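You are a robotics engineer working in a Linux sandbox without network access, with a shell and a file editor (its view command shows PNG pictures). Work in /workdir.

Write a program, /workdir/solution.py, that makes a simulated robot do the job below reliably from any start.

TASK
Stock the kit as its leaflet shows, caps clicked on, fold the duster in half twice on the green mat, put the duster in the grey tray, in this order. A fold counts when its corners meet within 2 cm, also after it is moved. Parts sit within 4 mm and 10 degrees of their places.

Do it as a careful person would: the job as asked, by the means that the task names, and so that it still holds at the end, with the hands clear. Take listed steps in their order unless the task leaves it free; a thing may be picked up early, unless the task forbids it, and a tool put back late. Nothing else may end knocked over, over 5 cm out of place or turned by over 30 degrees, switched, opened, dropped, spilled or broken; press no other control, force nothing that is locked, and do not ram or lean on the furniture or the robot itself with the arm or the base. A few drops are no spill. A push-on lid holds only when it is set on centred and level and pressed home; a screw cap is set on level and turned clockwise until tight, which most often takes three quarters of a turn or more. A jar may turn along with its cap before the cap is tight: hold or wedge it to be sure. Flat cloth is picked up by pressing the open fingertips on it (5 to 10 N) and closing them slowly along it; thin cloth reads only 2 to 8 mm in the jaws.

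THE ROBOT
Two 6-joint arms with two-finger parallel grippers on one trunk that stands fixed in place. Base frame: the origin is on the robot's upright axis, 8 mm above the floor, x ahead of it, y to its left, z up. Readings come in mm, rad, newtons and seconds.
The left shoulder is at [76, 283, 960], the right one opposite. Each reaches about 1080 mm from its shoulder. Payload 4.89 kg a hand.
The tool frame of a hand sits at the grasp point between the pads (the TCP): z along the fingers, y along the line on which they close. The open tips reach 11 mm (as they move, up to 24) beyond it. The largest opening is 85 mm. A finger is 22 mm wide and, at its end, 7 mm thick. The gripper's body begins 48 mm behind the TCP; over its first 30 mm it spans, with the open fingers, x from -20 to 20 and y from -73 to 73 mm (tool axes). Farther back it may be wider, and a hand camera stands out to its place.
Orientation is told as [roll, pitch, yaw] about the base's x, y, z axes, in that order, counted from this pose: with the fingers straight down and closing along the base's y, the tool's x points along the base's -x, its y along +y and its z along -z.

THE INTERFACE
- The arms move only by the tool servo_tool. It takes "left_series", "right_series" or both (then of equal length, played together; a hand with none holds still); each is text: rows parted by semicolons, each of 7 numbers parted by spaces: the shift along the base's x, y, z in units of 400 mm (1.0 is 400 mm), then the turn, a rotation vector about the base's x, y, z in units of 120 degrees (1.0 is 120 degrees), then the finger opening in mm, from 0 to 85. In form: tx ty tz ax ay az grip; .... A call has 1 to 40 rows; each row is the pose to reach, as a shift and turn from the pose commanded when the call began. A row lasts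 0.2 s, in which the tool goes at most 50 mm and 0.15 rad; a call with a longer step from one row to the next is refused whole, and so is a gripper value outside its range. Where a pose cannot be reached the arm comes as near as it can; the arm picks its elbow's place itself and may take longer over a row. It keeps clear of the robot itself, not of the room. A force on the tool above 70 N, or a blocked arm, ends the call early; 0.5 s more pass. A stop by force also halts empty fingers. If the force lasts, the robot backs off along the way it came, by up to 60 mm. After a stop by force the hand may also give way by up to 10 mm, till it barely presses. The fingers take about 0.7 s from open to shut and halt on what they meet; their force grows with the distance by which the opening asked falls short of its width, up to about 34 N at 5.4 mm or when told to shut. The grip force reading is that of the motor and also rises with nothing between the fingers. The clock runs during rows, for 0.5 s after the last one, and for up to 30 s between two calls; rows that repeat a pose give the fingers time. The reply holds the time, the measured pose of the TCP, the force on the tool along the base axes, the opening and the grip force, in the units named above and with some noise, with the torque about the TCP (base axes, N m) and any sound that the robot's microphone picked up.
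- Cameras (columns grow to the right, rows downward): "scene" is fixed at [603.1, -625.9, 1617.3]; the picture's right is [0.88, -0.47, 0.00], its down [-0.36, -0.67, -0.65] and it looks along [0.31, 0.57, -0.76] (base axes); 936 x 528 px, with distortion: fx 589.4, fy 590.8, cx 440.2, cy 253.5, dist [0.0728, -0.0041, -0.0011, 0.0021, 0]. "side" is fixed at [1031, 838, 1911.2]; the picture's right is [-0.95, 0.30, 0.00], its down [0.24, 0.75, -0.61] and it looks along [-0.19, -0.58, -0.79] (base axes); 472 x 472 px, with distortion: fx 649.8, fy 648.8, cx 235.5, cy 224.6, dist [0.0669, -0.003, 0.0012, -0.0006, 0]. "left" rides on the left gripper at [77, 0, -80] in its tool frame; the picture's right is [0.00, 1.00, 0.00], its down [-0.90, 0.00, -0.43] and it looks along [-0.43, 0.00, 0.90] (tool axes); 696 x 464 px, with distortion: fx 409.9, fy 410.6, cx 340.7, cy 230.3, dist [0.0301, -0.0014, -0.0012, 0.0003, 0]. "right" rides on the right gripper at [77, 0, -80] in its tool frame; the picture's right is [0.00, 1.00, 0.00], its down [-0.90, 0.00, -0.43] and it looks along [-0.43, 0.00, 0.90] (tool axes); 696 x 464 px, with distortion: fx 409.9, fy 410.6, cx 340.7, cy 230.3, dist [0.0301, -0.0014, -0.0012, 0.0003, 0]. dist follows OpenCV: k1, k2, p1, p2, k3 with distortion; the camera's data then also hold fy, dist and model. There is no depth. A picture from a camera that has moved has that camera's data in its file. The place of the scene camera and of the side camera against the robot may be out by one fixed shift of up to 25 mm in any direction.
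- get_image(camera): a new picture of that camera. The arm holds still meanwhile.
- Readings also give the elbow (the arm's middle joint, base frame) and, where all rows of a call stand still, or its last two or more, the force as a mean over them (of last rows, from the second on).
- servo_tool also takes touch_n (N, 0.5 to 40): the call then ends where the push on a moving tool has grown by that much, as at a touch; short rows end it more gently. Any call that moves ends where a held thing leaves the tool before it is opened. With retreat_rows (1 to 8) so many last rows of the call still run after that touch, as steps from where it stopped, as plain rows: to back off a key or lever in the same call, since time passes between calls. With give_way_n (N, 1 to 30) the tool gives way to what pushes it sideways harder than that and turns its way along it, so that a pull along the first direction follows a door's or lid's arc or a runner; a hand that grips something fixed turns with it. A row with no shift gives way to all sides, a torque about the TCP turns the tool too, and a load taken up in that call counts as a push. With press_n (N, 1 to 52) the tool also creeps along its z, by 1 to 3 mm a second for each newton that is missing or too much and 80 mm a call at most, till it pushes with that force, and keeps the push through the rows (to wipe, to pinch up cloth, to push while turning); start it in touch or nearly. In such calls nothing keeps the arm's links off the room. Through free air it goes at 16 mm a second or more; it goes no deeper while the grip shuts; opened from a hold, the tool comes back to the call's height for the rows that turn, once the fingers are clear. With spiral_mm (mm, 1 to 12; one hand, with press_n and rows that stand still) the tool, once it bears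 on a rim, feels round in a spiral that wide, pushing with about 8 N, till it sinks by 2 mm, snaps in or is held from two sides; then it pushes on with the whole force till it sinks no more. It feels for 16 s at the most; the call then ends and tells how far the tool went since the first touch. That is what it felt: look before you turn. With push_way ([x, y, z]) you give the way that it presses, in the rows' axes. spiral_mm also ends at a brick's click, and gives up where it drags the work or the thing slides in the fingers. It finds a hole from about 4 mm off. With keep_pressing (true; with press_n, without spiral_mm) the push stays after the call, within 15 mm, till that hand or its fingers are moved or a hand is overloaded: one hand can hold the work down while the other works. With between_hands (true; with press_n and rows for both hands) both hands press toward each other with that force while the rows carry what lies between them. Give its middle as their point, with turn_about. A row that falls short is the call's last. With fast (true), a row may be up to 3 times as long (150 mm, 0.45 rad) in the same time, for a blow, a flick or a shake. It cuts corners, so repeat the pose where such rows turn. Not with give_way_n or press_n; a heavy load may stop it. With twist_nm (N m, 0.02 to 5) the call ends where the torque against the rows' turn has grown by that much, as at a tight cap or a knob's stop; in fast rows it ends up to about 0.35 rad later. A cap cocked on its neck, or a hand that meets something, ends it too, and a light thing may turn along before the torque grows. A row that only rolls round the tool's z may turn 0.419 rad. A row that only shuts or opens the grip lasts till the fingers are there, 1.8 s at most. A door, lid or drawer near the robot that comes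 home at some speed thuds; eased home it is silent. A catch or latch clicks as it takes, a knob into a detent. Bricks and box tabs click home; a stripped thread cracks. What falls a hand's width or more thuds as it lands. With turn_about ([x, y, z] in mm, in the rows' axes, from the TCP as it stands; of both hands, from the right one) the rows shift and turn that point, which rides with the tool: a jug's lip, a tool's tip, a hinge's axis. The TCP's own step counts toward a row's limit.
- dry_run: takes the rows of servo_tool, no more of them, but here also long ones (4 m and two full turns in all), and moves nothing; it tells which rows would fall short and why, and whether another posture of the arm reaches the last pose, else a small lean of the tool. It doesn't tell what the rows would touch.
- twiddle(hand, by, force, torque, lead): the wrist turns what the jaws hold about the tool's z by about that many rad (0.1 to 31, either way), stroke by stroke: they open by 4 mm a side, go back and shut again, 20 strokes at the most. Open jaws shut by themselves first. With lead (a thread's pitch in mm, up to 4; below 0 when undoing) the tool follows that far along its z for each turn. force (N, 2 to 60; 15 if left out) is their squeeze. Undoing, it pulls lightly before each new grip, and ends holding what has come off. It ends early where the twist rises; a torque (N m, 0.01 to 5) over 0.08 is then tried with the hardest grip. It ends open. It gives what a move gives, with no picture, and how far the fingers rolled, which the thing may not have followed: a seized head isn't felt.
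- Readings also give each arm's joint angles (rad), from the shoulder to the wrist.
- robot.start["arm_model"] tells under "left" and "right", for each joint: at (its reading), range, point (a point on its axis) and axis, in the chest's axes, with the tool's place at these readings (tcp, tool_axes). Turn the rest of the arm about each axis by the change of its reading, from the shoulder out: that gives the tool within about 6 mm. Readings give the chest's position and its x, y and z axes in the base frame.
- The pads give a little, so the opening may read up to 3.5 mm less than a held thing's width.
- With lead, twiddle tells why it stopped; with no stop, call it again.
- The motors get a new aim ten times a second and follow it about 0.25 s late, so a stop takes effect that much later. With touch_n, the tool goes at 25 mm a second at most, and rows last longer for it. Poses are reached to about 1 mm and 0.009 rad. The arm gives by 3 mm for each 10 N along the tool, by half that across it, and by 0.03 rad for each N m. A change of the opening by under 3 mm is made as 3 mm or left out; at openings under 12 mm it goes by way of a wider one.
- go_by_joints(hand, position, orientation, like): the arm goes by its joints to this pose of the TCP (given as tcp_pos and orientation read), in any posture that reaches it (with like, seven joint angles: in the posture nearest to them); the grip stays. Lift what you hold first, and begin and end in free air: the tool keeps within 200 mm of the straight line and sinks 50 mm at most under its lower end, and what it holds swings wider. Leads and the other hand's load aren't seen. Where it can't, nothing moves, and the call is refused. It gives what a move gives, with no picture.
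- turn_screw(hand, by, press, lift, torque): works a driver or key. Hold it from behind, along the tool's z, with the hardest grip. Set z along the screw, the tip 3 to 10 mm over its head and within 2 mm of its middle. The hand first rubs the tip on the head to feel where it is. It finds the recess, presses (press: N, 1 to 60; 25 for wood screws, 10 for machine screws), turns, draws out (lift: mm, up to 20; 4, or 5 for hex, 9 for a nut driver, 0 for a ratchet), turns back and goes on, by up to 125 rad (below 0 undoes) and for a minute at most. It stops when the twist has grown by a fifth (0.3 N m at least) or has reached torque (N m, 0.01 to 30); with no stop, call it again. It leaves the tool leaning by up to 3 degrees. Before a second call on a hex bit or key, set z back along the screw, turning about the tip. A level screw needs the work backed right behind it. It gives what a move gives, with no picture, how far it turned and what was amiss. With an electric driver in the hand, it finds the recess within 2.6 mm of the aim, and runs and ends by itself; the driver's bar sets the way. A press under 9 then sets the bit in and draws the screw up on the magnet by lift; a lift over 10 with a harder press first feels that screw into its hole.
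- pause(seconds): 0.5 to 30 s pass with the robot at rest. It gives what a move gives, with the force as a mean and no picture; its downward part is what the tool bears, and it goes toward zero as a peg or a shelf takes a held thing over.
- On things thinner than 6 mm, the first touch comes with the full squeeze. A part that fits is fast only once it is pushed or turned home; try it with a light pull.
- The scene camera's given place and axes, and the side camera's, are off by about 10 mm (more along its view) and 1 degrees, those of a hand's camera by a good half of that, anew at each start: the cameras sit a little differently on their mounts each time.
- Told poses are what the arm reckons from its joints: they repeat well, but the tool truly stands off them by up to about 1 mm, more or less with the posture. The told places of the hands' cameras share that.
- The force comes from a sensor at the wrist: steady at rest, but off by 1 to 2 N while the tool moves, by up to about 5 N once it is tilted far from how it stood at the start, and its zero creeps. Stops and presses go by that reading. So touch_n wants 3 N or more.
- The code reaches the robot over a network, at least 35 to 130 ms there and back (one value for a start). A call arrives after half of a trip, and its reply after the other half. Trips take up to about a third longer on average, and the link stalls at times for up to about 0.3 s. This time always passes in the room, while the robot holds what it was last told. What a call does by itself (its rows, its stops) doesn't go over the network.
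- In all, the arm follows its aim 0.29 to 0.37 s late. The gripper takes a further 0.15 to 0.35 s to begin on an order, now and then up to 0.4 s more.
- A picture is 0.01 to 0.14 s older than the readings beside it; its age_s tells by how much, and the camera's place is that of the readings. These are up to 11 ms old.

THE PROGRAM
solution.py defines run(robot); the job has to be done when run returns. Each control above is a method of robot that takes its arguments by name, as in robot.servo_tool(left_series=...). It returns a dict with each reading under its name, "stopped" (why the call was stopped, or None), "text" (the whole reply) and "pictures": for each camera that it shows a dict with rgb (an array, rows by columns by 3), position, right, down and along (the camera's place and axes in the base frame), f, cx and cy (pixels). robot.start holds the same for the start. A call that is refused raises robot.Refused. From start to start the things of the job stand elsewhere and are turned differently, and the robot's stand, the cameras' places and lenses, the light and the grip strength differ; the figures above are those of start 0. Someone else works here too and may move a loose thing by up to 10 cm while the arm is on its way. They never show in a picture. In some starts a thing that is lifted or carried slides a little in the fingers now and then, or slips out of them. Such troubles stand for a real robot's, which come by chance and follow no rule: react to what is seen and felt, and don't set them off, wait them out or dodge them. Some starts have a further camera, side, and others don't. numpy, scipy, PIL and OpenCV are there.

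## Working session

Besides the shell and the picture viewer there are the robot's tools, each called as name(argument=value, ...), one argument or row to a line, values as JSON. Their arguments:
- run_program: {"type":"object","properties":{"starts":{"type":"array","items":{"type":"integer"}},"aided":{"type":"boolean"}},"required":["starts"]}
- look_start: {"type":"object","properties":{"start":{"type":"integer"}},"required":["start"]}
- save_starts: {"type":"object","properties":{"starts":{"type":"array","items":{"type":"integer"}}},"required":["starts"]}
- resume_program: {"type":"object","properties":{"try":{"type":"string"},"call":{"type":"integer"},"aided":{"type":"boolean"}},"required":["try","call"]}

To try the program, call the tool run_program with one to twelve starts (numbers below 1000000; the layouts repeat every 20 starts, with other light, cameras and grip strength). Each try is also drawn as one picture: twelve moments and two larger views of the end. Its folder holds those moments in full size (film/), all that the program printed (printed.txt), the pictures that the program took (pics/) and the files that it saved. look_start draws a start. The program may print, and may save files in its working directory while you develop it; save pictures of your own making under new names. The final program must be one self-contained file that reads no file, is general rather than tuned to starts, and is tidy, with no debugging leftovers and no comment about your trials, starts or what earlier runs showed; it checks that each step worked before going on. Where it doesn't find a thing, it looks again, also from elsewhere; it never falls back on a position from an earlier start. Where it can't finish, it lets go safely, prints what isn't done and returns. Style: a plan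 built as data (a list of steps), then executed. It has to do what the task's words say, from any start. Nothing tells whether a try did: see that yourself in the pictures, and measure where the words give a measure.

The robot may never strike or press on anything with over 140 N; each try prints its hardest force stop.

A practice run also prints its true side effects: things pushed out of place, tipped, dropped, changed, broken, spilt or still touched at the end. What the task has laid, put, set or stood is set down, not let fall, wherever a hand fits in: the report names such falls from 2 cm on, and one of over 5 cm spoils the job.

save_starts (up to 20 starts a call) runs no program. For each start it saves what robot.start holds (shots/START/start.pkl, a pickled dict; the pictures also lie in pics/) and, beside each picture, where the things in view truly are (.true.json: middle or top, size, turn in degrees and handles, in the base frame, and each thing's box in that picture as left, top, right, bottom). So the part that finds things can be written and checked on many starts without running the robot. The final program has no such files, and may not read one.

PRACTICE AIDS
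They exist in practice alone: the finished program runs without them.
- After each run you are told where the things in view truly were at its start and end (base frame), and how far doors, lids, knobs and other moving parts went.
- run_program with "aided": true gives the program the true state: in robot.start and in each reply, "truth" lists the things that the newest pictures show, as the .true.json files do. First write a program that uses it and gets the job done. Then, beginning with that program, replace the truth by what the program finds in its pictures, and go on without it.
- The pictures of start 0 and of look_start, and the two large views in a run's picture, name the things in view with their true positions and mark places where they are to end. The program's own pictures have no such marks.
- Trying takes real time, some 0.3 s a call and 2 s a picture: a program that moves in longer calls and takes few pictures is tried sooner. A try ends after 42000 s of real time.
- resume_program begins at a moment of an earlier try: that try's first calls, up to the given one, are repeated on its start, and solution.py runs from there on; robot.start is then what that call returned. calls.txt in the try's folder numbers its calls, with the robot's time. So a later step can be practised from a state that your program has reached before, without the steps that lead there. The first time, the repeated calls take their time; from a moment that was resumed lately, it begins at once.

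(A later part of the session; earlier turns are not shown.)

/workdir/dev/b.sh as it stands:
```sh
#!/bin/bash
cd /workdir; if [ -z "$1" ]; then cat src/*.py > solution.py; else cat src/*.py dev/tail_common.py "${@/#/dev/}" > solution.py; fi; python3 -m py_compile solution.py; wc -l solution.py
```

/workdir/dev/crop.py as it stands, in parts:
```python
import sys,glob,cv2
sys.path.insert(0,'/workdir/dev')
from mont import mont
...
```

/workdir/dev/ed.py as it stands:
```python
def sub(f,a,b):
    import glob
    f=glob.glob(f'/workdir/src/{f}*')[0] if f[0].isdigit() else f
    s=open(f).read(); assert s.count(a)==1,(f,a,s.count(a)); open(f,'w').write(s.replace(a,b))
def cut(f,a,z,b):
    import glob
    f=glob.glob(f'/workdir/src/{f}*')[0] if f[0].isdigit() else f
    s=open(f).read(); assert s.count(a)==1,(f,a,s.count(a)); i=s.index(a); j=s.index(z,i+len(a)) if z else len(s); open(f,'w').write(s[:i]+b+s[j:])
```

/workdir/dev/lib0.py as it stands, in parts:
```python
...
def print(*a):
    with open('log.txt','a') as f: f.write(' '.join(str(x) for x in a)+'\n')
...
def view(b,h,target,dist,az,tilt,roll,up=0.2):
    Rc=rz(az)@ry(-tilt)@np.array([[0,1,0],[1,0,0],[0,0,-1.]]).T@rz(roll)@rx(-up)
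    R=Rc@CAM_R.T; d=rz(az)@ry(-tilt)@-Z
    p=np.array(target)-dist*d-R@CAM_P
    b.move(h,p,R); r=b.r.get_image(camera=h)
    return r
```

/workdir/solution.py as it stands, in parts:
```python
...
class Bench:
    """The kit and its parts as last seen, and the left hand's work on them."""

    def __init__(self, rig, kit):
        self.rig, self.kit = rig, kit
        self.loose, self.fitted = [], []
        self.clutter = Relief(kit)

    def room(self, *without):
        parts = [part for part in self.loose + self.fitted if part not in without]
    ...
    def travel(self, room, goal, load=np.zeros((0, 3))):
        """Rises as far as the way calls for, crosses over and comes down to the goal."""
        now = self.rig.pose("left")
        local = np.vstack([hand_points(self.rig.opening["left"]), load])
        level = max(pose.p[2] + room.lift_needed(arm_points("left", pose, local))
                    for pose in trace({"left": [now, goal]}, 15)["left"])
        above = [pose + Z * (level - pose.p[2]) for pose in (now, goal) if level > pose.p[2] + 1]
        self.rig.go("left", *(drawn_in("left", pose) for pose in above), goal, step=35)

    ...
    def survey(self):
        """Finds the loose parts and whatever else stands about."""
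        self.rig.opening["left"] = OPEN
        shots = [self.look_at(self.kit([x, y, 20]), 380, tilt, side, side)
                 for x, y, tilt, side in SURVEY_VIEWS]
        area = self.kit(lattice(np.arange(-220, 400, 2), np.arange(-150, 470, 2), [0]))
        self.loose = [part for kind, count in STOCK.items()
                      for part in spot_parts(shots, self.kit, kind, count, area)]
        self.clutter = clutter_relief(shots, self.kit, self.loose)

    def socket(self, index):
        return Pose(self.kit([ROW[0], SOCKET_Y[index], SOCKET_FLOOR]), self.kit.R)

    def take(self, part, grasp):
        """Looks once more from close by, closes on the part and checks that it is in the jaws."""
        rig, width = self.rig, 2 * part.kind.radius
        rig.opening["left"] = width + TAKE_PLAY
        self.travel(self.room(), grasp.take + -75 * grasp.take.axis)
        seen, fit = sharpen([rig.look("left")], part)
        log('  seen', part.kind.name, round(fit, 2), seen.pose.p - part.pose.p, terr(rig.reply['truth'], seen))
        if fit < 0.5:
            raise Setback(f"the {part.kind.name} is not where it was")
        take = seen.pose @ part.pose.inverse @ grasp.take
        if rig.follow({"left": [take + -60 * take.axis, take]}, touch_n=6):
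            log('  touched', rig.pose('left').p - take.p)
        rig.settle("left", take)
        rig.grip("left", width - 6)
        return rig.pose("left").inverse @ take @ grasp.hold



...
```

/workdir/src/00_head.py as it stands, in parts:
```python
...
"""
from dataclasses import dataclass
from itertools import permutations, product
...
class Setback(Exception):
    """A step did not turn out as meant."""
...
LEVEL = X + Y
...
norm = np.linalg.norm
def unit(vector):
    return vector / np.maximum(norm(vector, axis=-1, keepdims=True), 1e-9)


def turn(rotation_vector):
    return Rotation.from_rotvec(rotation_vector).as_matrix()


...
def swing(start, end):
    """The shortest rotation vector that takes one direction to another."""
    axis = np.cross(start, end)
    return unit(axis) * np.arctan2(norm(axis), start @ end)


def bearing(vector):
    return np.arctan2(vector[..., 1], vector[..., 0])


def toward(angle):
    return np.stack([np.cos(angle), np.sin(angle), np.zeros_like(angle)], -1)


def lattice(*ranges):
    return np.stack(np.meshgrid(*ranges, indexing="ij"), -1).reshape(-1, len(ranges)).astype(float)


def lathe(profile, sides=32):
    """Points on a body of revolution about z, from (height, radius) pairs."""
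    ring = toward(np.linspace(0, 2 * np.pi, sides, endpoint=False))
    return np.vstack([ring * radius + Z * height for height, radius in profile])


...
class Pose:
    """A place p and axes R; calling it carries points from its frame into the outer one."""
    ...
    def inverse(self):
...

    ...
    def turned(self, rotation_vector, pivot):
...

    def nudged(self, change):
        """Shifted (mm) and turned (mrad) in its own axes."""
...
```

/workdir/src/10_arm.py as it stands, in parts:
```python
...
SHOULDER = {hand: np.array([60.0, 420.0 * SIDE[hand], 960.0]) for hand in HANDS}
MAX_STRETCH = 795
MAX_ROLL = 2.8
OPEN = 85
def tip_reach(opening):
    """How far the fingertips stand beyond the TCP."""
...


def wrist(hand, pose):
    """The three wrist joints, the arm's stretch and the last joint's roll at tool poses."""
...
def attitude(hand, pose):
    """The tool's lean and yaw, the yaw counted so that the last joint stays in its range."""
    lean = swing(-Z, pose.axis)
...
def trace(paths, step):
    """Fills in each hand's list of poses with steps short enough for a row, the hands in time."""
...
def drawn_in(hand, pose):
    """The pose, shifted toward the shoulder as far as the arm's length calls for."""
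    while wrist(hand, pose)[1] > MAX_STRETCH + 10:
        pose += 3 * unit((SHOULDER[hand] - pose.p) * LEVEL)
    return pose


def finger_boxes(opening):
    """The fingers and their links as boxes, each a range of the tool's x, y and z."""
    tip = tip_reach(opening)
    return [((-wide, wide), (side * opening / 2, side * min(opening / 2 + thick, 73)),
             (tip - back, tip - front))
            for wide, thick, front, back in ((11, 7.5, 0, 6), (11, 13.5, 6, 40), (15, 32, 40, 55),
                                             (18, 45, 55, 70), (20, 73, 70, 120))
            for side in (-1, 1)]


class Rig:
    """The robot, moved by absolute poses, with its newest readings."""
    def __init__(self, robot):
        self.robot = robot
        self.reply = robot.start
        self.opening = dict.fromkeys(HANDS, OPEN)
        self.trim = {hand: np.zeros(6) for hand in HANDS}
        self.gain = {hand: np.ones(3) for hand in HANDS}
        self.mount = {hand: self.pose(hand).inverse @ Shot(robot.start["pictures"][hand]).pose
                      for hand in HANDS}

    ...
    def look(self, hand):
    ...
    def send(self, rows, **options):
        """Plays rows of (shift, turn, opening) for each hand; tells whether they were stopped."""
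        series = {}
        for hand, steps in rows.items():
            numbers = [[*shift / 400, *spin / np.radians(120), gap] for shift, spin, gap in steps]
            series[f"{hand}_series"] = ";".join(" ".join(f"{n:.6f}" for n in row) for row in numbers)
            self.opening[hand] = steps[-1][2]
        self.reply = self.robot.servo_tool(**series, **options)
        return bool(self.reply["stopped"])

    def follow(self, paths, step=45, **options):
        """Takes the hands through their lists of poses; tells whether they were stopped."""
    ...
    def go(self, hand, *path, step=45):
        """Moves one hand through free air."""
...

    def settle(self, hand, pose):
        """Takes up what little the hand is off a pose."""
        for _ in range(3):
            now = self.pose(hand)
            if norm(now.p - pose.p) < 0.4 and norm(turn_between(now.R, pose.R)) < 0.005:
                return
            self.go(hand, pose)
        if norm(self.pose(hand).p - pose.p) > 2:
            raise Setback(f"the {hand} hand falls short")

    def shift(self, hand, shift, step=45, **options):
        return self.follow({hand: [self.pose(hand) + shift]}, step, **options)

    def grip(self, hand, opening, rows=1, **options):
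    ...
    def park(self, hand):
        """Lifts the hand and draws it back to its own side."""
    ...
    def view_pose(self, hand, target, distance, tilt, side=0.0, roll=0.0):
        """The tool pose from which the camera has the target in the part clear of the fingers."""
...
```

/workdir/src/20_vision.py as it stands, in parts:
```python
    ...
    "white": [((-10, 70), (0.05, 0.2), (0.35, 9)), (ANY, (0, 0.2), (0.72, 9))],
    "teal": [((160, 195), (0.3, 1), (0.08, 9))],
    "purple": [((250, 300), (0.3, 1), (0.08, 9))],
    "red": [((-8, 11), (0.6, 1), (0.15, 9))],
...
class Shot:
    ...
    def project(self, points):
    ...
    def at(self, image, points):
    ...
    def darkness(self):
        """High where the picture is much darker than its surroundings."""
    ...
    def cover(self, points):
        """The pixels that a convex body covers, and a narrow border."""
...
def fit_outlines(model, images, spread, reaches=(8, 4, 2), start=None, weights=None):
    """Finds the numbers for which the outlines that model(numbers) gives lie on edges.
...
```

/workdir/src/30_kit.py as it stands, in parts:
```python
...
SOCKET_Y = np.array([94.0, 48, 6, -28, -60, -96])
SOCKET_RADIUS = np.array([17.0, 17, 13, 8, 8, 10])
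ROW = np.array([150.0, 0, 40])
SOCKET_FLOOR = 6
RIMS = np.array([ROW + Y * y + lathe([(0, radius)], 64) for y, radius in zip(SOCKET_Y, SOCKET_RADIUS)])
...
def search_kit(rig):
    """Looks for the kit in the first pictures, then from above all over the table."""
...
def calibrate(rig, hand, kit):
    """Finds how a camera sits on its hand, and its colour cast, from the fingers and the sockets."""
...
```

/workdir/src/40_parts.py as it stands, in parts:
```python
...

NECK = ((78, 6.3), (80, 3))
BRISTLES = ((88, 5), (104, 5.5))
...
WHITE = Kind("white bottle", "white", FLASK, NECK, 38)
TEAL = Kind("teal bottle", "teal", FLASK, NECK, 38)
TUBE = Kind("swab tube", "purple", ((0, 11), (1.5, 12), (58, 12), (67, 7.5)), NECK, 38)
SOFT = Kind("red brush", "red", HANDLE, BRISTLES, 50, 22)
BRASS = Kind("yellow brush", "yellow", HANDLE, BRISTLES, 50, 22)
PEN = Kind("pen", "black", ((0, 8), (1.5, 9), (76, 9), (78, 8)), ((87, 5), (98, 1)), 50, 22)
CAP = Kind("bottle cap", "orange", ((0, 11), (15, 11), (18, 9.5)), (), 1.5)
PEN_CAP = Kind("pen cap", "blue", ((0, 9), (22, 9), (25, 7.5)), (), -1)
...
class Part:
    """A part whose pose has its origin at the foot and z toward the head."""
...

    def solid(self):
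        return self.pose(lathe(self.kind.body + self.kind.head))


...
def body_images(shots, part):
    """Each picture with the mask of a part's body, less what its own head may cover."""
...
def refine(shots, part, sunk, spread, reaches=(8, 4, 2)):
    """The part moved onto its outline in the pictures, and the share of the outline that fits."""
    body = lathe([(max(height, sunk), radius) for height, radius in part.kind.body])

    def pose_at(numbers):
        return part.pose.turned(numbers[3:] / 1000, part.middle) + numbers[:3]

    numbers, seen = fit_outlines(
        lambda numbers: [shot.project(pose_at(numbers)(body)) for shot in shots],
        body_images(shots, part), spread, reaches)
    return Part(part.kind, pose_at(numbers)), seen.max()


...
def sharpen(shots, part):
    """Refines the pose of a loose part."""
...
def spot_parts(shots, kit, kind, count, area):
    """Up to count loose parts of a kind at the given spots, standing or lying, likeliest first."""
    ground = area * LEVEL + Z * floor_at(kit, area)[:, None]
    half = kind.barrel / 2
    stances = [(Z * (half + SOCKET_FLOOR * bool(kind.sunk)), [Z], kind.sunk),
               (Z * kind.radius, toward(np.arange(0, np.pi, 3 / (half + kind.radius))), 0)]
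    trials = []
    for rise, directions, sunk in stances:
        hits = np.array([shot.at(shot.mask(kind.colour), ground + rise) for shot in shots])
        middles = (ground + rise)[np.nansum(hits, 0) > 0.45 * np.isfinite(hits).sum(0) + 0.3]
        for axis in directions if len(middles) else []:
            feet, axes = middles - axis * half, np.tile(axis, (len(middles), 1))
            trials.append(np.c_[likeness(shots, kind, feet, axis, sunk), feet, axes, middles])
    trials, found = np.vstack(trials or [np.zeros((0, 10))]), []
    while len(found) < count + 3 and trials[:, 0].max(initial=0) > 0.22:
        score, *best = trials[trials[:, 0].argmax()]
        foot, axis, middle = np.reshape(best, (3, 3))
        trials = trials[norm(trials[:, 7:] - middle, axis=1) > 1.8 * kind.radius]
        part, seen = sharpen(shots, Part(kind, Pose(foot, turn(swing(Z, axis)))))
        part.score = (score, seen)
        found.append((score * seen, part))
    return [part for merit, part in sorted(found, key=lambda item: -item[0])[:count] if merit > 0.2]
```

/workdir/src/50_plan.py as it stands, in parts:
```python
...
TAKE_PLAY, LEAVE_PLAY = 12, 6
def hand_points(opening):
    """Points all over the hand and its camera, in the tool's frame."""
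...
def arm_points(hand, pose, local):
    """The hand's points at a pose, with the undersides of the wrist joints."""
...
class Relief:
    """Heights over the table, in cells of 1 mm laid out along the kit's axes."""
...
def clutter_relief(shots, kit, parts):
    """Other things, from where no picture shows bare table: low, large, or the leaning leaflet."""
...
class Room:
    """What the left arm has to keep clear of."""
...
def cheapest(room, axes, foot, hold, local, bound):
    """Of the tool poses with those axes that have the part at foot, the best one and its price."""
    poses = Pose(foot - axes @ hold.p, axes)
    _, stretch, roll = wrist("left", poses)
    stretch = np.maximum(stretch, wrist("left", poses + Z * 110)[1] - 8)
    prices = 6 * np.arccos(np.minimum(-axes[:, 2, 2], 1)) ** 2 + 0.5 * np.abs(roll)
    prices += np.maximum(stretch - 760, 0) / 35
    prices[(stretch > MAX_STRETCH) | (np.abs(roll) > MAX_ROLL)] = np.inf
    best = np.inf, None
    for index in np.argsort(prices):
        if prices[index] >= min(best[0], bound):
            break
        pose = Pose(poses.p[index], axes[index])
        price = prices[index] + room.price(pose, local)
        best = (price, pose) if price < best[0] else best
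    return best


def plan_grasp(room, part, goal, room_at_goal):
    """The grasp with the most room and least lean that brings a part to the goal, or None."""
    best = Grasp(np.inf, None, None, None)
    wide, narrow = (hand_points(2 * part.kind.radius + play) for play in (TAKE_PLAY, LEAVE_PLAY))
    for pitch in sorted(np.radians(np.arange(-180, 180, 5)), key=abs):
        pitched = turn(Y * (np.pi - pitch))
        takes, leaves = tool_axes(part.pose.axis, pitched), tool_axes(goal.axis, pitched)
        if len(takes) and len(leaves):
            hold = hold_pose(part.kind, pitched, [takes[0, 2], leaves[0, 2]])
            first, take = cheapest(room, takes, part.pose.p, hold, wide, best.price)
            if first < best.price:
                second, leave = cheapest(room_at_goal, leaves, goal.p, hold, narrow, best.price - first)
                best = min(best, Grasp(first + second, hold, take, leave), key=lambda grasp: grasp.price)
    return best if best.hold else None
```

View /tmp/m.png

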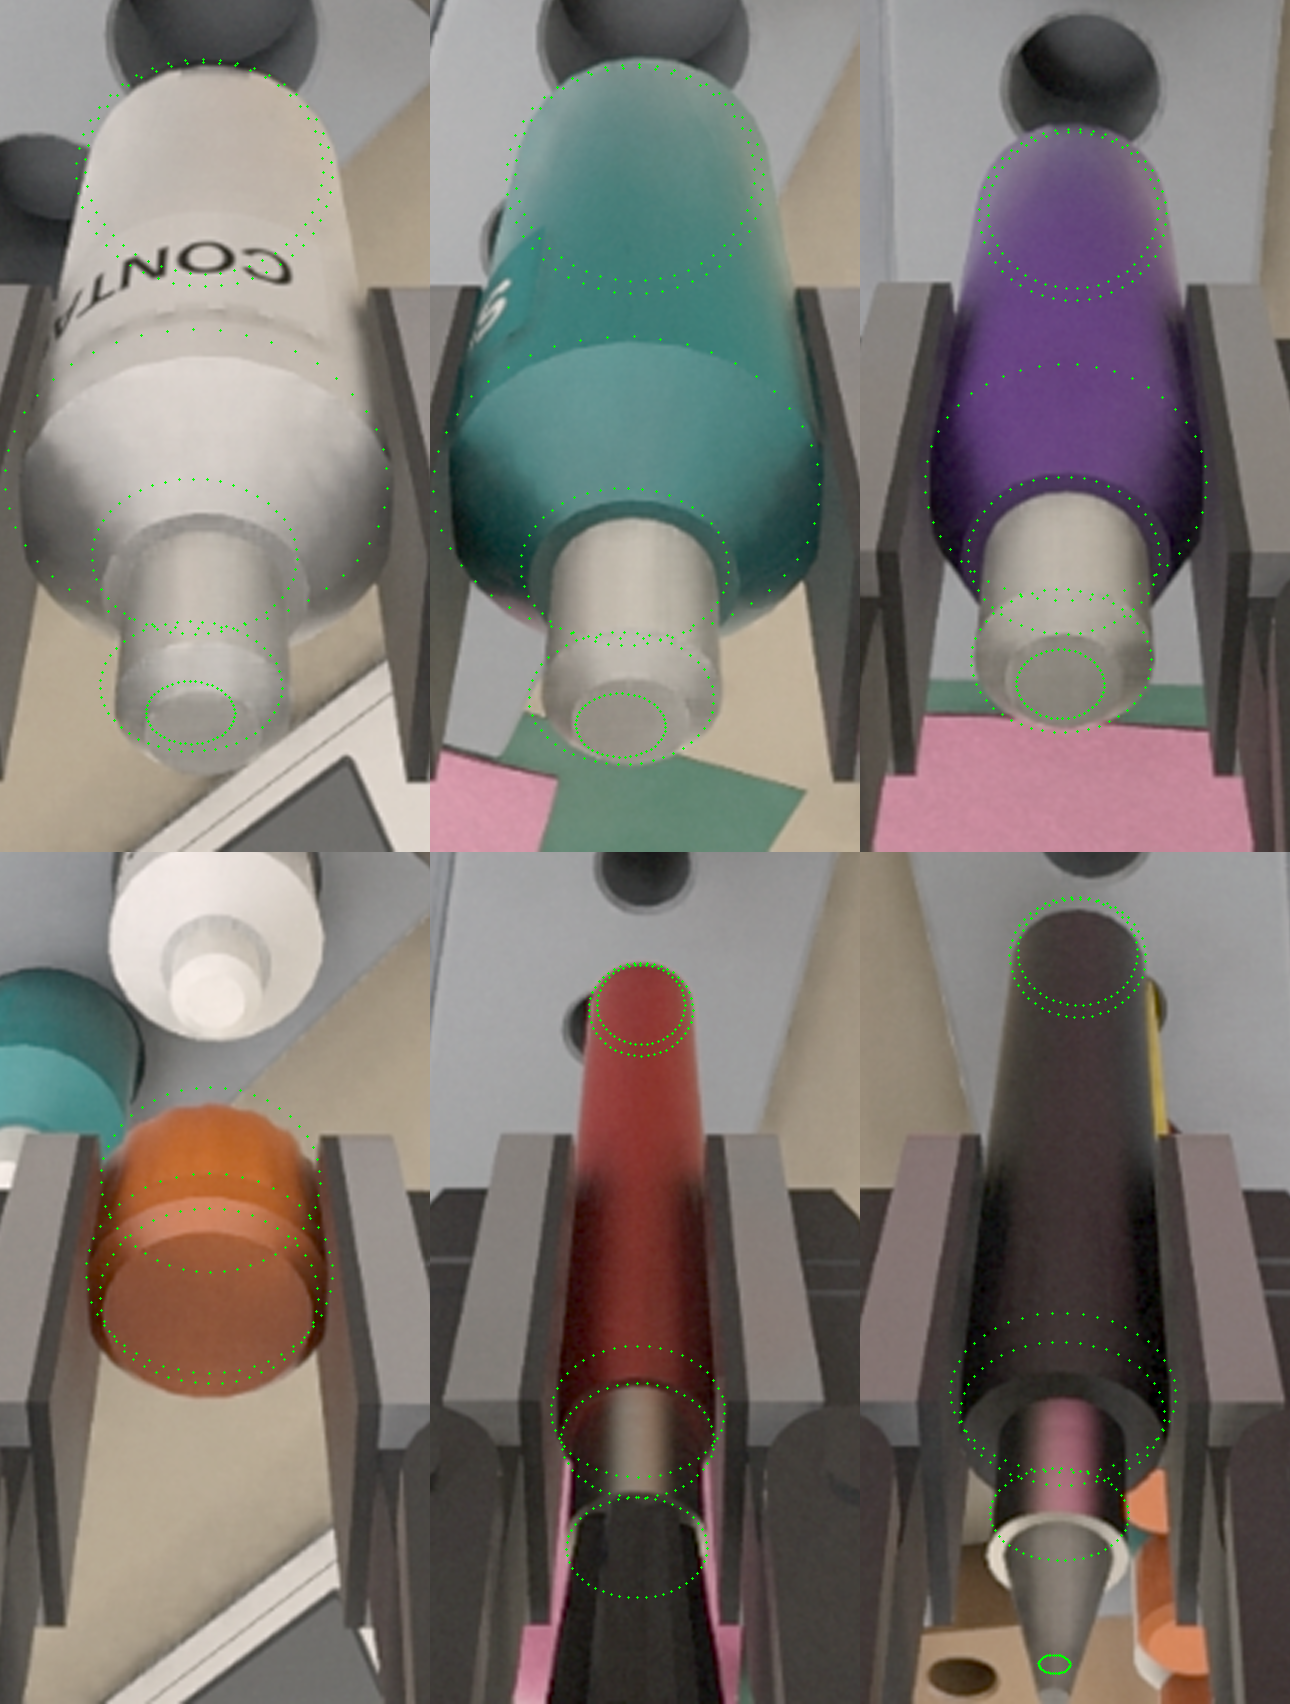

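```bash
cd /workdir && python3 - <<'EOF'
import sys; sys.path.insert(0,'dev')
from ed import *
sub('10','MAX_STRETCH = 795','MAX_STRETCH = 806')
sub('10','> MAX_STRETCH + 10:','> MAX_STRETCH + 8:')
cut('10','    def settle(self','    def shift(self','''    def settle(self, hand, point, place):
        """Takes up what little a point of the tool is off its place."""
        for _ in range(3):
            if norm(place - self.pose(hand)(point)) > 0.5:
                self.shift(hand, place - self.pose(hand)(point))
        if norm(place - self.pose(hand)(point)) > 3:
            raise Setback(f"the {hand} hand falls short")

''')
sub('10','''        self.opening = dict''','''        self.clicked = False
        self.opening = dict''')
sub('10','''        return bool(self.reply["stopped"])''','''        heard = self.reply["text"].partition("heard")[2].partition("\\n")[0]
        self.clicked |= "snap" in heard or "click" in heard
        return bool(self.reply["stopped"])''')
sub('20','((160, 195), (0.3, 1)','((160, 195), (0.2, 1)')
sub('20','((250, 300), (0.3, 1)','((250, 300), (0.22, 1)')
sub('30','SOCKET_FLOOR = 6','SOCKET_FLOOR = 8')
sub('40','half + SOCKET_FLOOR *','half + HOLDER_FLOOR *')
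sub('40','NECK = (','HOLDER_FLOOR = 6\nNECK = (')
sub('40','((0, 8), (1.5, 9), (76, 9), (78, 8)), ((87, 5), (98, 1))','((0, 8), (1.5, 9), (78, 9)), ((86, 5.5), (98, 1))')
sub('40','        part.score = (score, seen)\n','')
sub('50','poses + Z * 110)[1] - 8)','poses + Z * 70)[1] - 8)')
sub('50','stretch - 760, 0) / 35','stretch - 770, 0) / 35')
sub('50','    return best if best.hold else None','    return best')
sub('50','brings a part to the goal, or None.','brings a part to the goal.')
EOF
cat > src/60_bench.py <<'EOF'
# ---------------------------------------------------------------------------------- stocking

STOCK = {WHITE: 1, TEAL: 1, TUBE: 1, SOFT: 1, BRASS: 1, PEN: 1, CAP: 3, PEN_CAP: 1}
CAP_SEAT = {CAP: 68, PEN_CAP: 79}
SURVEY_VIEWS = [(200, 100, 0.35, -0.5), (200, 330, 0.35, 0.5), (20, 330, 0.35, 1.0),
                (-150, 300, 0.25, 0.6), (-150, 100, 0.3, -0.6), (20, 120, 0.35, -0.8)]
REGRASP_PRICE = 4
NEAR_SHIFTS = lattice(np.arange(-15, 16, 1.5), np.arange(-15, 16, 1.5), np.arange(-45, 46, 15))


def bore_shade(shot, cap):
    """How bright the middle of a cap's foot end is against its rim; NaN where that is not in view."""
    middle, rim = cap.pose(lathe([(0, 1), (0, 3)])), cap.pose(lathe([(0, cap.kind.radius - 1.7)]))
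    facing = unit(cap.pose.p - shot.pose.p) @ cap.pose.axis
    if facing > 0.3 and shot.at(shot.mask(cap.kind.colour), rim).mean() > 0.8:
        return shot.at(shot.rgb, middle).mean() / shot.at(shot.rgb, rim).mean()
    return np.nan


class Bench:
    """The kit and its parts as last seen, and the left hand's work on them."""

    def __init__(self, rig, kit):
        self.rig, self.kit = rig, kit
        self.loose, self.clutter = [], Relief(kit)
        self.stacks = [[] for _ in SOCKET_Y]
        self.held = self.taken_at = None

    def seat(self, kind, index):
        foot = [ROW[0], SOCKET_Y[index], SOCKET_FLOOR + CAP_SEAT.get(kind, 0)]
        return Part(kind, Pose(self.kit(foot), self.kit.R))

    def fitted(self, but=None):
        return [self.seat(kind, index) for index, stack in enumerate(self.stacks) if index != but
                for kind in stack]

    def room(self, but_part=None, but_socket=None):
        parts = [part for part in self.loose if part is not but_part] + self.fitted(but_socket)
        return Room(self.kit, parts, self.clutter)

    def lift_needed(self, room, pose):
        local = hand_points(self.rig.opening["left"])
        local = np.vstack([local, self.held.solid()]) if self.held else local
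        return room.lift_needed(arm_points("left", pose, local))

    def travel(self, goal):
        """Rises as far as the way calls for, crosses over and comes down to the goal."""
        now, room = self.rig.pose("left"), self.room()
        level = max(pose.p[2] + self.lift_needed(room, pose)
                    for pose in trace({"left": [now, goal]}, 15)["left"])
        above = [pose + Z * (level - pose.p[2]) for pose in (now, goal) if level > pose.p[2] + 1]
        self.rig.go("left", *(drawn_in("left", pose) for pose in above), goal, step=35)

    def look_from(self, pose):
        self.travel(drawn_in("left", pose + Z * max(self.lift_needed(self.room(), pose), 0)))
        shot = self.rig.look("left")
        if self.held:
            shot.hidden |= shot.cover(self.rig.pose("left")(self.held.solid()))
        return shot

    def look_at(self, target, distance, tilt, side=0.0):
        return self.look_from(self.rig.view_pose("left", target, distance, tilt, side, side))

    def survey(self):
        """Finds the loose parts and whatever else stands about."""
        self.rig.opening["left"] = OPEN
        shots = [self.look_at(self.kit([x, y, 20]), 380, *view) for x, y, *view in SURVEY_VIEWS]
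        for shot, part in product(shots, self.fitted()):
            shot.hidden |= shot.cover(part.solid())
        area = self.kit(lattice(np.arange(-220, 400, 2), np.arange(-150, 470, 2), [0]))
        wanted = Counter(STOCK) - Counter(part.kind for part in self.fitted())
        self.loose = [part for kind, count in wanted.items()
                      for part in spot_parts(shots, self.kit, kind, count, area)]
        self.clutter = clutter_relief(shots, self.kit, self.loose)

    def track_kit(self, shot, index, shifts):
        """Follows the kit by what its sockets show; gives how well each of them fits."""
        masks, bodies, scores = [], [], 0
        row = self.kit + self.kit.R @ ROW
        spins = turn(Z * shifts[:, 2:] / 1000)
        for slot, stack in enumerate(self.stacks):
            if stack:
                top = self.seat(stack[-1], slot)
                sunk = max(row.p[2] - top.pose.p[2], 0)
                mask, body = body_images([shot], top)[0][1], row.inverse(top.body(sunk))
                centre, radius = row.inverse(top.pose(Z * top.kind.barrel)), top.kind.radius
            else:
                mask, body = np.where(shot.hidden, np.nan, shot.darkness()), RIMS[slot] - ROW
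                centre, radius = Y * SOCKET_Y[slot], SOCKET_RADIUS[slot]
            middles = row(spins @ centre + shifts * LEVEL)[:, None]
            inner, outer = (shot.at(mask, middles + lathe([(0, radius + gap)], 12)) for gap in (-2, 2))
            scores += np.nansum(inner - outer, 1)
            masks.append((shot.rgb, mask))
            bodies.append(body)

        def row_at(numbers):
            return row.nudged(np.r_[numbers * LEVEL, numbers * Z])

        numbers, seen = fit_outlines(
            lambda numbers: [shot.project(row_at(numbers)(body)) for body in bodies], masks,
            np.ptp(shifts, 0) / 4, (6, 3, 2), shifts[scores.argmax()],
            [4 if slot == index else 1 for slot in range(len(bodies))])
        if seen[index] > 0.35:
            self.kit = row_at(numbers) + row_at(numbers).R @ -ROW
        return seen

    def check_socket(self, index, axes):
        """Looks at a socket from close by, with the tool's axes as given, past what the hand holds."""
        top = self.kit(ROW + Y * SOCKET_Y[index] + Z * 35 * bool(self.stacks[index]))
        poses = [Pose(top - axes @ [10, aside, 115], axes) for aside in (-40, 40)]
        for pose in sorted(poses, key=lambda pose: wrist("left", pose)[1]):
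            if self.track_kit(self.look_from(pose), index, NEAR_SHIFTS)[index] > 0.35:
                return
        raise Setback(f"socket {index + 1} does not look as it should")

    def orient(self, cap):
        """A lying cap with its foot at the open end."""
        away = bearing(cap.middle - SHOULDER["left"])
        ends = sorted([cap, cap.reversed()], key=lambda end: -end.pose.axis @ toward(away))
        for end, tilt in product(ends, (0.7, 0.45)):
            side = bearing(turn(-Z * away) @ end.pose.axis)
            shot = self.look_at(end.pose.p, 200, tilt, side)
            end = sharpen([shot], end)[0]
            if np.isfinite(shade := bore_shade(shot, end)):
                return end if shade < 0.6 else sharpen([shot], end.reversed())[0]
        raise Setback(f"the open end of the {cap.kind.name} is not to be seen")

    def take(self, part, grasp):
        """Looks once more from close by, closes on the part and checks that it is in the jaws."""
        rig, name, width = self.rig, part.kind.name, 2 * part.kind.radius
        if not grasp.hold:
            raise Setback(f"there is no way to grasp the {name}")
        rig.opening["left"] = width + TAKE_PLAY
        self.travel(grasp.take + -75 * grasp.take.axis)
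        seen, fit = sharpen([rig.look("left")], part)
        if fit < 0.4:
            raise Setback(f"the {name} is not where it was")
        take = seen.pose @ part.pose.inverse @ grasp.take
        if rig.follow({"left": [take + -60 * take.axis, take]}, touch_n=6):
            rig.shift("left", Z)
            if norm(rig.pose("left").p - take.p) > 4:
                raise Setback(f"the hand met something on its way to the {name}")
        else:
            rig.settle("left", 0 * Z, take.p)
        rig.grip("left", width - 6)
        if not -4 < rig.width("left") - width < 2.5:
            raise Setback(f"the {name} is not in the jaws")
        self.loose.remove(part)
        self.taken_at = rig.pose("left")
        self.held = Part(part.kind, self.taken_at.inverse @ take @ grasp.hold)
        self.held.pose += -Y * self.held.middle
        rig.go("left", self.taken_at + Z * 25, step=10)

    def lower(self, axes, foot, depth):
        """Lets the held part down till it touches, lined up depth above its place; gives the rest."""
        rig, point = self.rig, self.held.pose.p
        entry = Pose(foot - axes @ point + Z * (depth + 4), axes)
        self.travel(entry + Z * 18)
        if not rig.follow({"left": [entry]}, touch_n=4):
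            rig.settle("left", point, entry(point))
            rig.shift("left", -Z * (depth + 10), touch_n=4)
        if rig.width("left") < 2 * self.held.kind.radius - 4:
            raise Setback(f"the {self.held.kind.name} has slipped out")
        return rig.pose("left")(point)[2] - foot[2]

    def release(self):
        self.rig.grip("left", 2 * self.held.kind.radius + LEAVE_PLAY)
        self.held = None
        self.rig.shift("left", -55 * self.rig.pose("left").axis, step=20)

    def fetch(self, kind, index):
        """Takes a part so that it can go to its seat, by way of the tray if need be; gives the axes."""
        for _ in range(3):
            if kind not in (part.kind for part in self.loose):
                self.survey()
            parts = [part for part in self.loose if part.kind is kind]
            if not parts:
                raise Setback(f"no {kind.name} is to be seen")
            part = parts[0] if parts[0].upright else self.orient(parts[0])
            self.loose[self.loose.index(parts[0])] = part
            room, rooms = self.room(part), (self.seat(kind, index).pose, self.room(part, index))
            grasp, stage = plan_grasp(room, part, *rooms), None
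            best = grasp.price - REGRASP_PRICE
            for axis in toward(np.arange(8) * np.pi / 4) if best > 8 and not part.upright else []:
                foot = self.kit([-30, 0, 4 + kind.radius]) - axis * kind.length / 2
                laid = Part(kind, Pose(foot, turn(swing(Z, axis))))
                first = plan_grasp(room, part, laid.pose, room)
                if (price := first.price + plan_grasp(room, laid, *rooms).price) < best:
                    best, grasp, stage = price, first, laid
            self.take(part, grasp)
            if not stage:
                return grasp.leave.R
            self.lower(grasp.leave.R, stage.pose.p, 2)
            self.release()
            self.loose.insert(0, stage)
        raise Setback(f"the {kind.name} cannot be turned upright")

    def stock(self, kind, index):
        """Stands a part in its socket."""
        rig, axes = self.rig, self.fetch(kind, index)
        for _ in range(3):
            self.check_socket(index, axes)
            foot = self.seat(kind, index).pose.p
            if self.lower(axes, foot, ROW[2] - SOCKET_FLOOR) > 15:
                rig.grip("left", rig.opening["left"], 6, spiral_mm=4, **downward(8, axes))
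            if rig.pose("left")(self.held.pose.p)[2] < foot[2] + 15:
                self.release()
                self.stacks[index].append(kind)
                return self.check_socket(index, axes)
        raise Setback(f"the {kind.name} does not go into its socket")

    def press_home(self, index, axes):
        """Presses on the cap with the shut fingertips, harder each time, till it clicks."""
        rig, cap = self.rig, self.seat(self.stacks[index][-1], index)
        tip = axes @ [np.clip(-100 * axes[2, 0], -6.5, 6.5), 0, tip_reach(0) - 4.5] - 4.5 * Z
        rig.grip("left", 0)
        self.travel(Pose(cap.pose(Z * (cap.kind.length + 18)) - tip, axes))
        if rig.shift("left", -24 * Z, touch_n=4):
            for force in (20, 32, 45):
                if not rig.clicked:
                    rig.grip("left", 0, 6, **downward(force, axes))
        rig.shift("left", 25 * Z, step=8)

    def cap(self, kind, index):
        """Sets a cap on the part in a socket and clicks it on."""
        rig, axes = self.rig, self.fetch(kind, index)
        self.check_socket(index, axes)
        rig.clicked = False
        self.lower(axes, self.seat(kind, index).pose.p, self.stacks[index][0].length - CAP_SEAT[kind])
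        rig.grip("left", rig.opening["left"], 3, **downward(6, axes))
        rig.shift("left", 1.5 * Z)
        self.release()
        self.stacks[index].append(kind)
        self.press_home(index, axes)
        self.check_socket(index, axes)
        if not rig.clicked:
            raise Setback(f"the {kind.name} has not clicked")


EOF
python3 - <<'EOF'
import sys; sys.path.insert(0,'/workdir/dev')
from ed import *
sub('00','from dataclasses','from collections import Counter\nfrom dataclasses')
sub('10','def finger_boxes(','''def downward(force, axes):
    """Options for a push that comes out upright, though the arm gives most along the tool."""
    return {"press_n": force, "push_way": unit(-Z - axes[2, 2] * axes[:, 2]).tolist()}


def finger_boxes(''')
sub('40','''    def solid(self):''','''    def reversed(self):
        return Part(self.kind, self.pose.turned(np.pi * self.pose.R[:, 0], self.middle))

    def body(self, sunk):
        return self.pose(lathe([(max(height, sunk), radius) for height, radius in self.kind.body]))

    def solid(self):''')
sub('40','''    body = lathe([(max(height, sunk), radius) for height, radius in part.kind.body])
''','''    body = part.pose.inverse(part.body(sunk))
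''')
EOF
cat > dev/tail_common.py <<'EOF'

import pickle,time,traceback,functools
np.set_printoptions(precision=2,suppress=True,linewidth=200)
G={'T':[],'n':0,'rec':[]}
def log(*a):
    line=' '.join(str(x) for x in a)
    if G.get('replay'): print(line); return
    with open('log.txt','a') as f: f.write(line+'\n')
def tfind(tr,name): return [t for t in tr if t['name']==name]
TN={'white bottle':'contact cleaner bottle','teal bottle':'screen cleaner bottle','swab tube':'swab tube','red brush':'soft brush','yellow brush':'brass brush','pen':'contact pen','bottle cap':'bottle cap','pen cap':'pen cap'}
def terr(part):
    c=part.pose(Z*part.kind.length/2); L=tfind(G['T'],TN[part.kind.name])
    if not L: return 'no truth'
    t=min(L,key=lambda t:norm(t['centre']-c)); return f"{(c-t['centre']).round(1)} tilt {t['tilt']}/{np.degrees(np.arccos(np.clip(part.pose.axis[2],-1,1))):.0f}"+(f" yaw {t['yaw']}/{np.degrees(bearing(part.pose.axis)):.0f}" if t['tilt']>5 else '')
def brief(r,h='left'):
    extra=[l[:70] for l in r['text'].split('\n') if not l.startswith(('left','right','chest','time_s'))]
    return f"t={r['time_s']} p={r[h+'_tcp_pos']} F={r[h+'_ft_force']} w={r[h+'_gripper_width']} gf={r[h+'_gripper_force']} {extra or ''}"
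class Recorder:
    def __init__(s,robot):
        s.robot=robot; s.start=robot.start; s.Refused=robot.Refused; s.note('start',{},robot.start)
    def note(s,name,kw,r):
        if r.get('truth'): G['T']=r['truth']
        G['rec'].append((name,kw,{**r,'pictures':{c:{k:v for k,v in p.items() if k!='rgb'} for c,p in r.get('pictures',{}).items()}}))
        for l in r.get('text','').split('\n') if name!='start' else []:
            if l.startswith('heard') or (l.startswith('stopped') and 'as much as was asked' not in l) or 'went since' in l: log('     !',G['n'],l[:110])
    def __getattr__(s,name):
        def call(**kw):
            G['n']+=1; r=getattr(s.robot,name)(**kw); s.note(name,kw,r); return r
        return call
    def save(s):
        if not G.get('replay'): pickle.dump(G['rec'],open('rec.pkl','wb'))
def after(owner,name):
    def deco(f):
        old=owner[name] if isinstance(owner,dict) else getattr(owner,name)
        @functools.wraps(old)
        def new(*a,**k):
            r=old(*a,**k); f(r,*a,**k); return r
        owner.__setitem__(name,new) if isinstance(owner,dict) else setattr(owner,name,new)
    return deco
def heldnow(b): return Part(b.held.kind,b.rig.pose('left')@b.held.pose)
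def traytruth(kit):
    L=tfind(G['T'],'grey tray'); return (kit.p+4*Z-L[0]['top'],round(np.degrees(bearing(kit.R[:,0]))-L[0]['yaw']-90,1).item()) if L else ''
@after(globals(),'calibrate')
def _(r,rig,hand,kit): log('cal',hand,r.p,rig.trim[hand],rig.gain[hand],*traytruth(r))
@after(Bench,'survey')
def _(r,b,*a): log('survey',G['n'],len(b.loose),'; '.join(f'{p.kind.name} {terr(p)}' for p in b.loose if 'no' in terr(p) or max(abs(float(v)) for v in terr(p)[1:].split(']')[0].split())>2.5) if G['T'] else [p.kind.name for p in b.loose])
@after(Bench,'take')
def _(r,b,part,g): log(' take',G['n'],part.kind.name,'price',round(g.price,1),'lean',*(round(norm(attitude('left',p)[:2]),2) for p in (g.take,g.leave)),terr(heldnow(b)),b.rig.width('left'),b.rig.reply['left_gripper_force'])
@after(Bench,'track_kit')
def _(r,b,shot,i,*a): log('  track',G['n'],i,r,*traytruth(b.kit),terr(b.seat(b.stacks[i][-1],i)) if i is not None and b.stacks[i] else '','held '+terr(heldnow(b)) if b.held else '')
@after(Bench,'lower')
def _(r,b,*a): log('  lower',G['n'],round(r,1),terr(heldnow(b)))
@after(globals(),'bore_shade')
def _(r,shot,cap): log('  bore',G['n'],round(float(r),2),terr(cap))
EOF
cat > dev/s5.py <<'EOF'

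@after(Rig,'grip')
def _(r,rig,*a,**k):
    if k: log('   press',k.get('press_n'),brief(rig.reply))
def run(robot):
    robot=Recorder(robot)
    try:
        rig=Rig(robot); rig.park('right')
        b=Bench(rig,calibrate(rig,'left',search_kit(rig)))
        for kind,i in ((WHITE,0),(TEAL,1),(TUBE,2),(CAP,0),(CAP,1),(CAP,2),(SOFT,3),(BRASS,4),(PEN,5),(PEN_CAP,5)):
            (b.cap if kind in CAP_SEAT else b.stock)(kind,i)
        log('DONE')
    except Exception: log(traceback.format_exc()[-500:]); rig.look('left'); robot.get_image(camera='scene')
    finally: robot.save()
EOF
dev/b.sh s5.py
```

```text
1138 solution.py
```

run_program(
  starts=[3,13],
  aided=true,
)

```text
start 3: the program ran to its end; ended at 365 s after 242 calls; force stops 0; side effects: none; picture: runs/020_start3/film.png
truly, at the start (base frame, mm): contact cleaner bottle middle [672.0, 282.0, 779.0], turned -55.0 degrees; screen cleaner bottle middle [850.0, 323.0, 779.0], turned 23.0 degrees; swab tube middle [835.0, 204.0, 779.0], turned -166.0 degrees; soft brush middle [767.0, 159.0, 797.0], turned -101.0 degrees; brass brush middle [826.0, 148.0, 797.0], turned -101.0 degrees; contact pen middle [885.0, 137.0, 794.0], turned -101.0 degrees; bottle cap middle [530.0, 245.0, 748.0], turned -75.0 degrees; bottle cap middle [705.0, 203.0, 748.0], turned -37.0 degrees; bottle cap middle [718.0, 327.0, 748.0], turned 9.0 degrees; pen cap middle [578.0, 196.0, 748.0], turned 5.0 degrees; duster middle [636.0, -323.0, 742.0], its own corners [[477.0, -153.0, 741.0], [458.0, -480.0, 741.0], [793.0, -486.0, 741.0], [808.0, -185.0, 741.0]], 96% lying open; green mat top [628.0, -344.0, 740.0], turned -102.0 degrees; grey tray top [636.0, 22.0, 743.0], turned -102.0 degrees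; small microphone middle [741.0, 424.0, 754.0], turned -100.0 degrees; small microphone middle [632.0, 447.0, 754.0], turned -105.0 degrees; brush holder middle [826.0, 148.0, 753.0], turned -101.0 degrees
truly, at the end (base frame, mm): contact cleaner bottle middle [801.0, 86.0, 787.0], turned -115.0 degrees; screen cleaner bottle middle [792.0, 42.0, 787.0], turned -70.0 degrees; swab tube middle [783.0, 0.0, 787.0], turned 36.0 degrees; soft brush middle [776.0, -33.0, 799.0], turned 179.0 degrees; brass brush middle [769.0, -64.0, 799.0], turned 169.0 degrees; contact pen middle [763.0, -99.0, 796.0], turned -20.0 degrees; bottle cap middle [783.0, 0.0, 824.0], turned -168.0 degrees; bottle cap middle [801.0, 86.0, 824.0], turned -91.0 degrees; bottle cap middle [792.0, 42.0, 824.0], turned -50.0 degrees; pen cap middle [578.0, 196.0, 748.0], turned 5.0 degrees; duster middle [636.0, -323.0, 742.0], its own corners [[477.0, -153.0, 741.0], [458.0, -480.0, 741.0], [793.0, -486.0, 741.0], [808.0, -185.0, 741.0]], 96% lying open; green mat top [628.0, -344.0, 740.0], turned -102.0 degrees; grey tray top [634.0, 24.0, 743.0], turned -101.0 degrees; cleaning kit middle [666.0, 17.0, 759.0], turned -101.0 degrees; cleaning kit leaflet middle [1036.0, -7.0, 872.0], turned -102.0 degrees; brush holder middle [826.0, 148.0, 753.0], turned -101.0 degrees

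start 13: the program ran to its end; ended at 125 s after 78 calls; force stops 0; side effects: none; picture: runs/020_start13/film.png
truly, at the start (base frame, mm): contact cleaner bottle middle [957.0, 414.0, 766.0], turned 115.0 degrees; screen cleaner bottle middle [807.0, 367.0, 766.0], turned -23.0 degrees; swab tube middle [1098.0, 319.0, 766.0], turned -154.0 degrees; soft brush middle [945.0, 252.0, 784.0], turned -97.0 degrees; brass brush middle [1004.0, 245.0, 784.0], turned -97.0 degrees; contact pen middle [1064.0, 237.0, 781.0], turned -97.0 degrees; bottle cap middle [914.0, 328.0, 735.0], turned 20.0 degrees; bottle cap middle [781.0, 437.0, 735.0], turned 105.0 degrees; bottle cap middle [789.0, 284.0, 735.0], turned -23.0 degrees; pen cap middle [1016.0, 309.0, 735.0], turned -173.0 degrees; duster middle [845.0, -266.0, 728.0], its own corners [[677.0, -105.0, 728.0], [675.0, -432.0, 727.0], [1011.0, -421.0, 728.0], [1010.0, -119.0, 727.0]], 97% lying open; green mat top [846.0, -266.0, 727.0], turned -100.0 degrees; grey tray top [846.0, 100.0, 730.0], turned -100.0 degrees; small microphone middle [831.0, 525.0, 741.0], turned -103.0 degrees; spare battery pack middle [837.0, 645.0, 769.0], turned -100.0 degrees
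truly, at the end (base frame, mm): contact cleaner bottle middle [1010.0, 165.0, 774.0], turned 123.0 degrees; screen cleaner bottle middle [1002.0, 120.0, 774.0], turned -9.0 degrees; swab tube middle [1098.0, 319.0, 766.0], turned -154.0 degrees; soft brush middle [945.0, 252.0, 784.0], turned -97.0 degrees; brass brush middle [1004.0, 245.0, 784.0], turned -97.0 degrees; contact pen middle [1064.0, 237.0, 781.0], turned -97.0 degrees; bottle cap middle [914.0, 328.0, 735.0], turned 20.0 degrees; bottle cap middle [781.0, 437.0, 735.0], turned 105.0 degrees; bottle cap middle [789.0, 284.0, 735.0], turned -23.0 degrees; pen cap middle [1016.0, 309.0, 735.0], turned -173.0 degrees; duster middle [845.0, -266.0, 728.0], its own corners [[677.0, -105.0, 728.0], [675.0, -432.0, 727.0], [1011.0, -421.0, 728.0], [1010.0, -119.0, 727.0]], 97% lying open; green mat top [846.0, -266.0, 727.0], turned -100.0 degrees; grey tray top [846.0, 100.0, 730.0], turned -100.0 degrees; cleaning kit middle [877.0, 94.0, 746.0], turned -100.0 degrees; brush holder middle [1004.0, 245.0, 740.0], turned -97.0 degrees; cleaning kit leaflet middle [1221.0, 108.0, 859.0], turned -101.0 degrees
```

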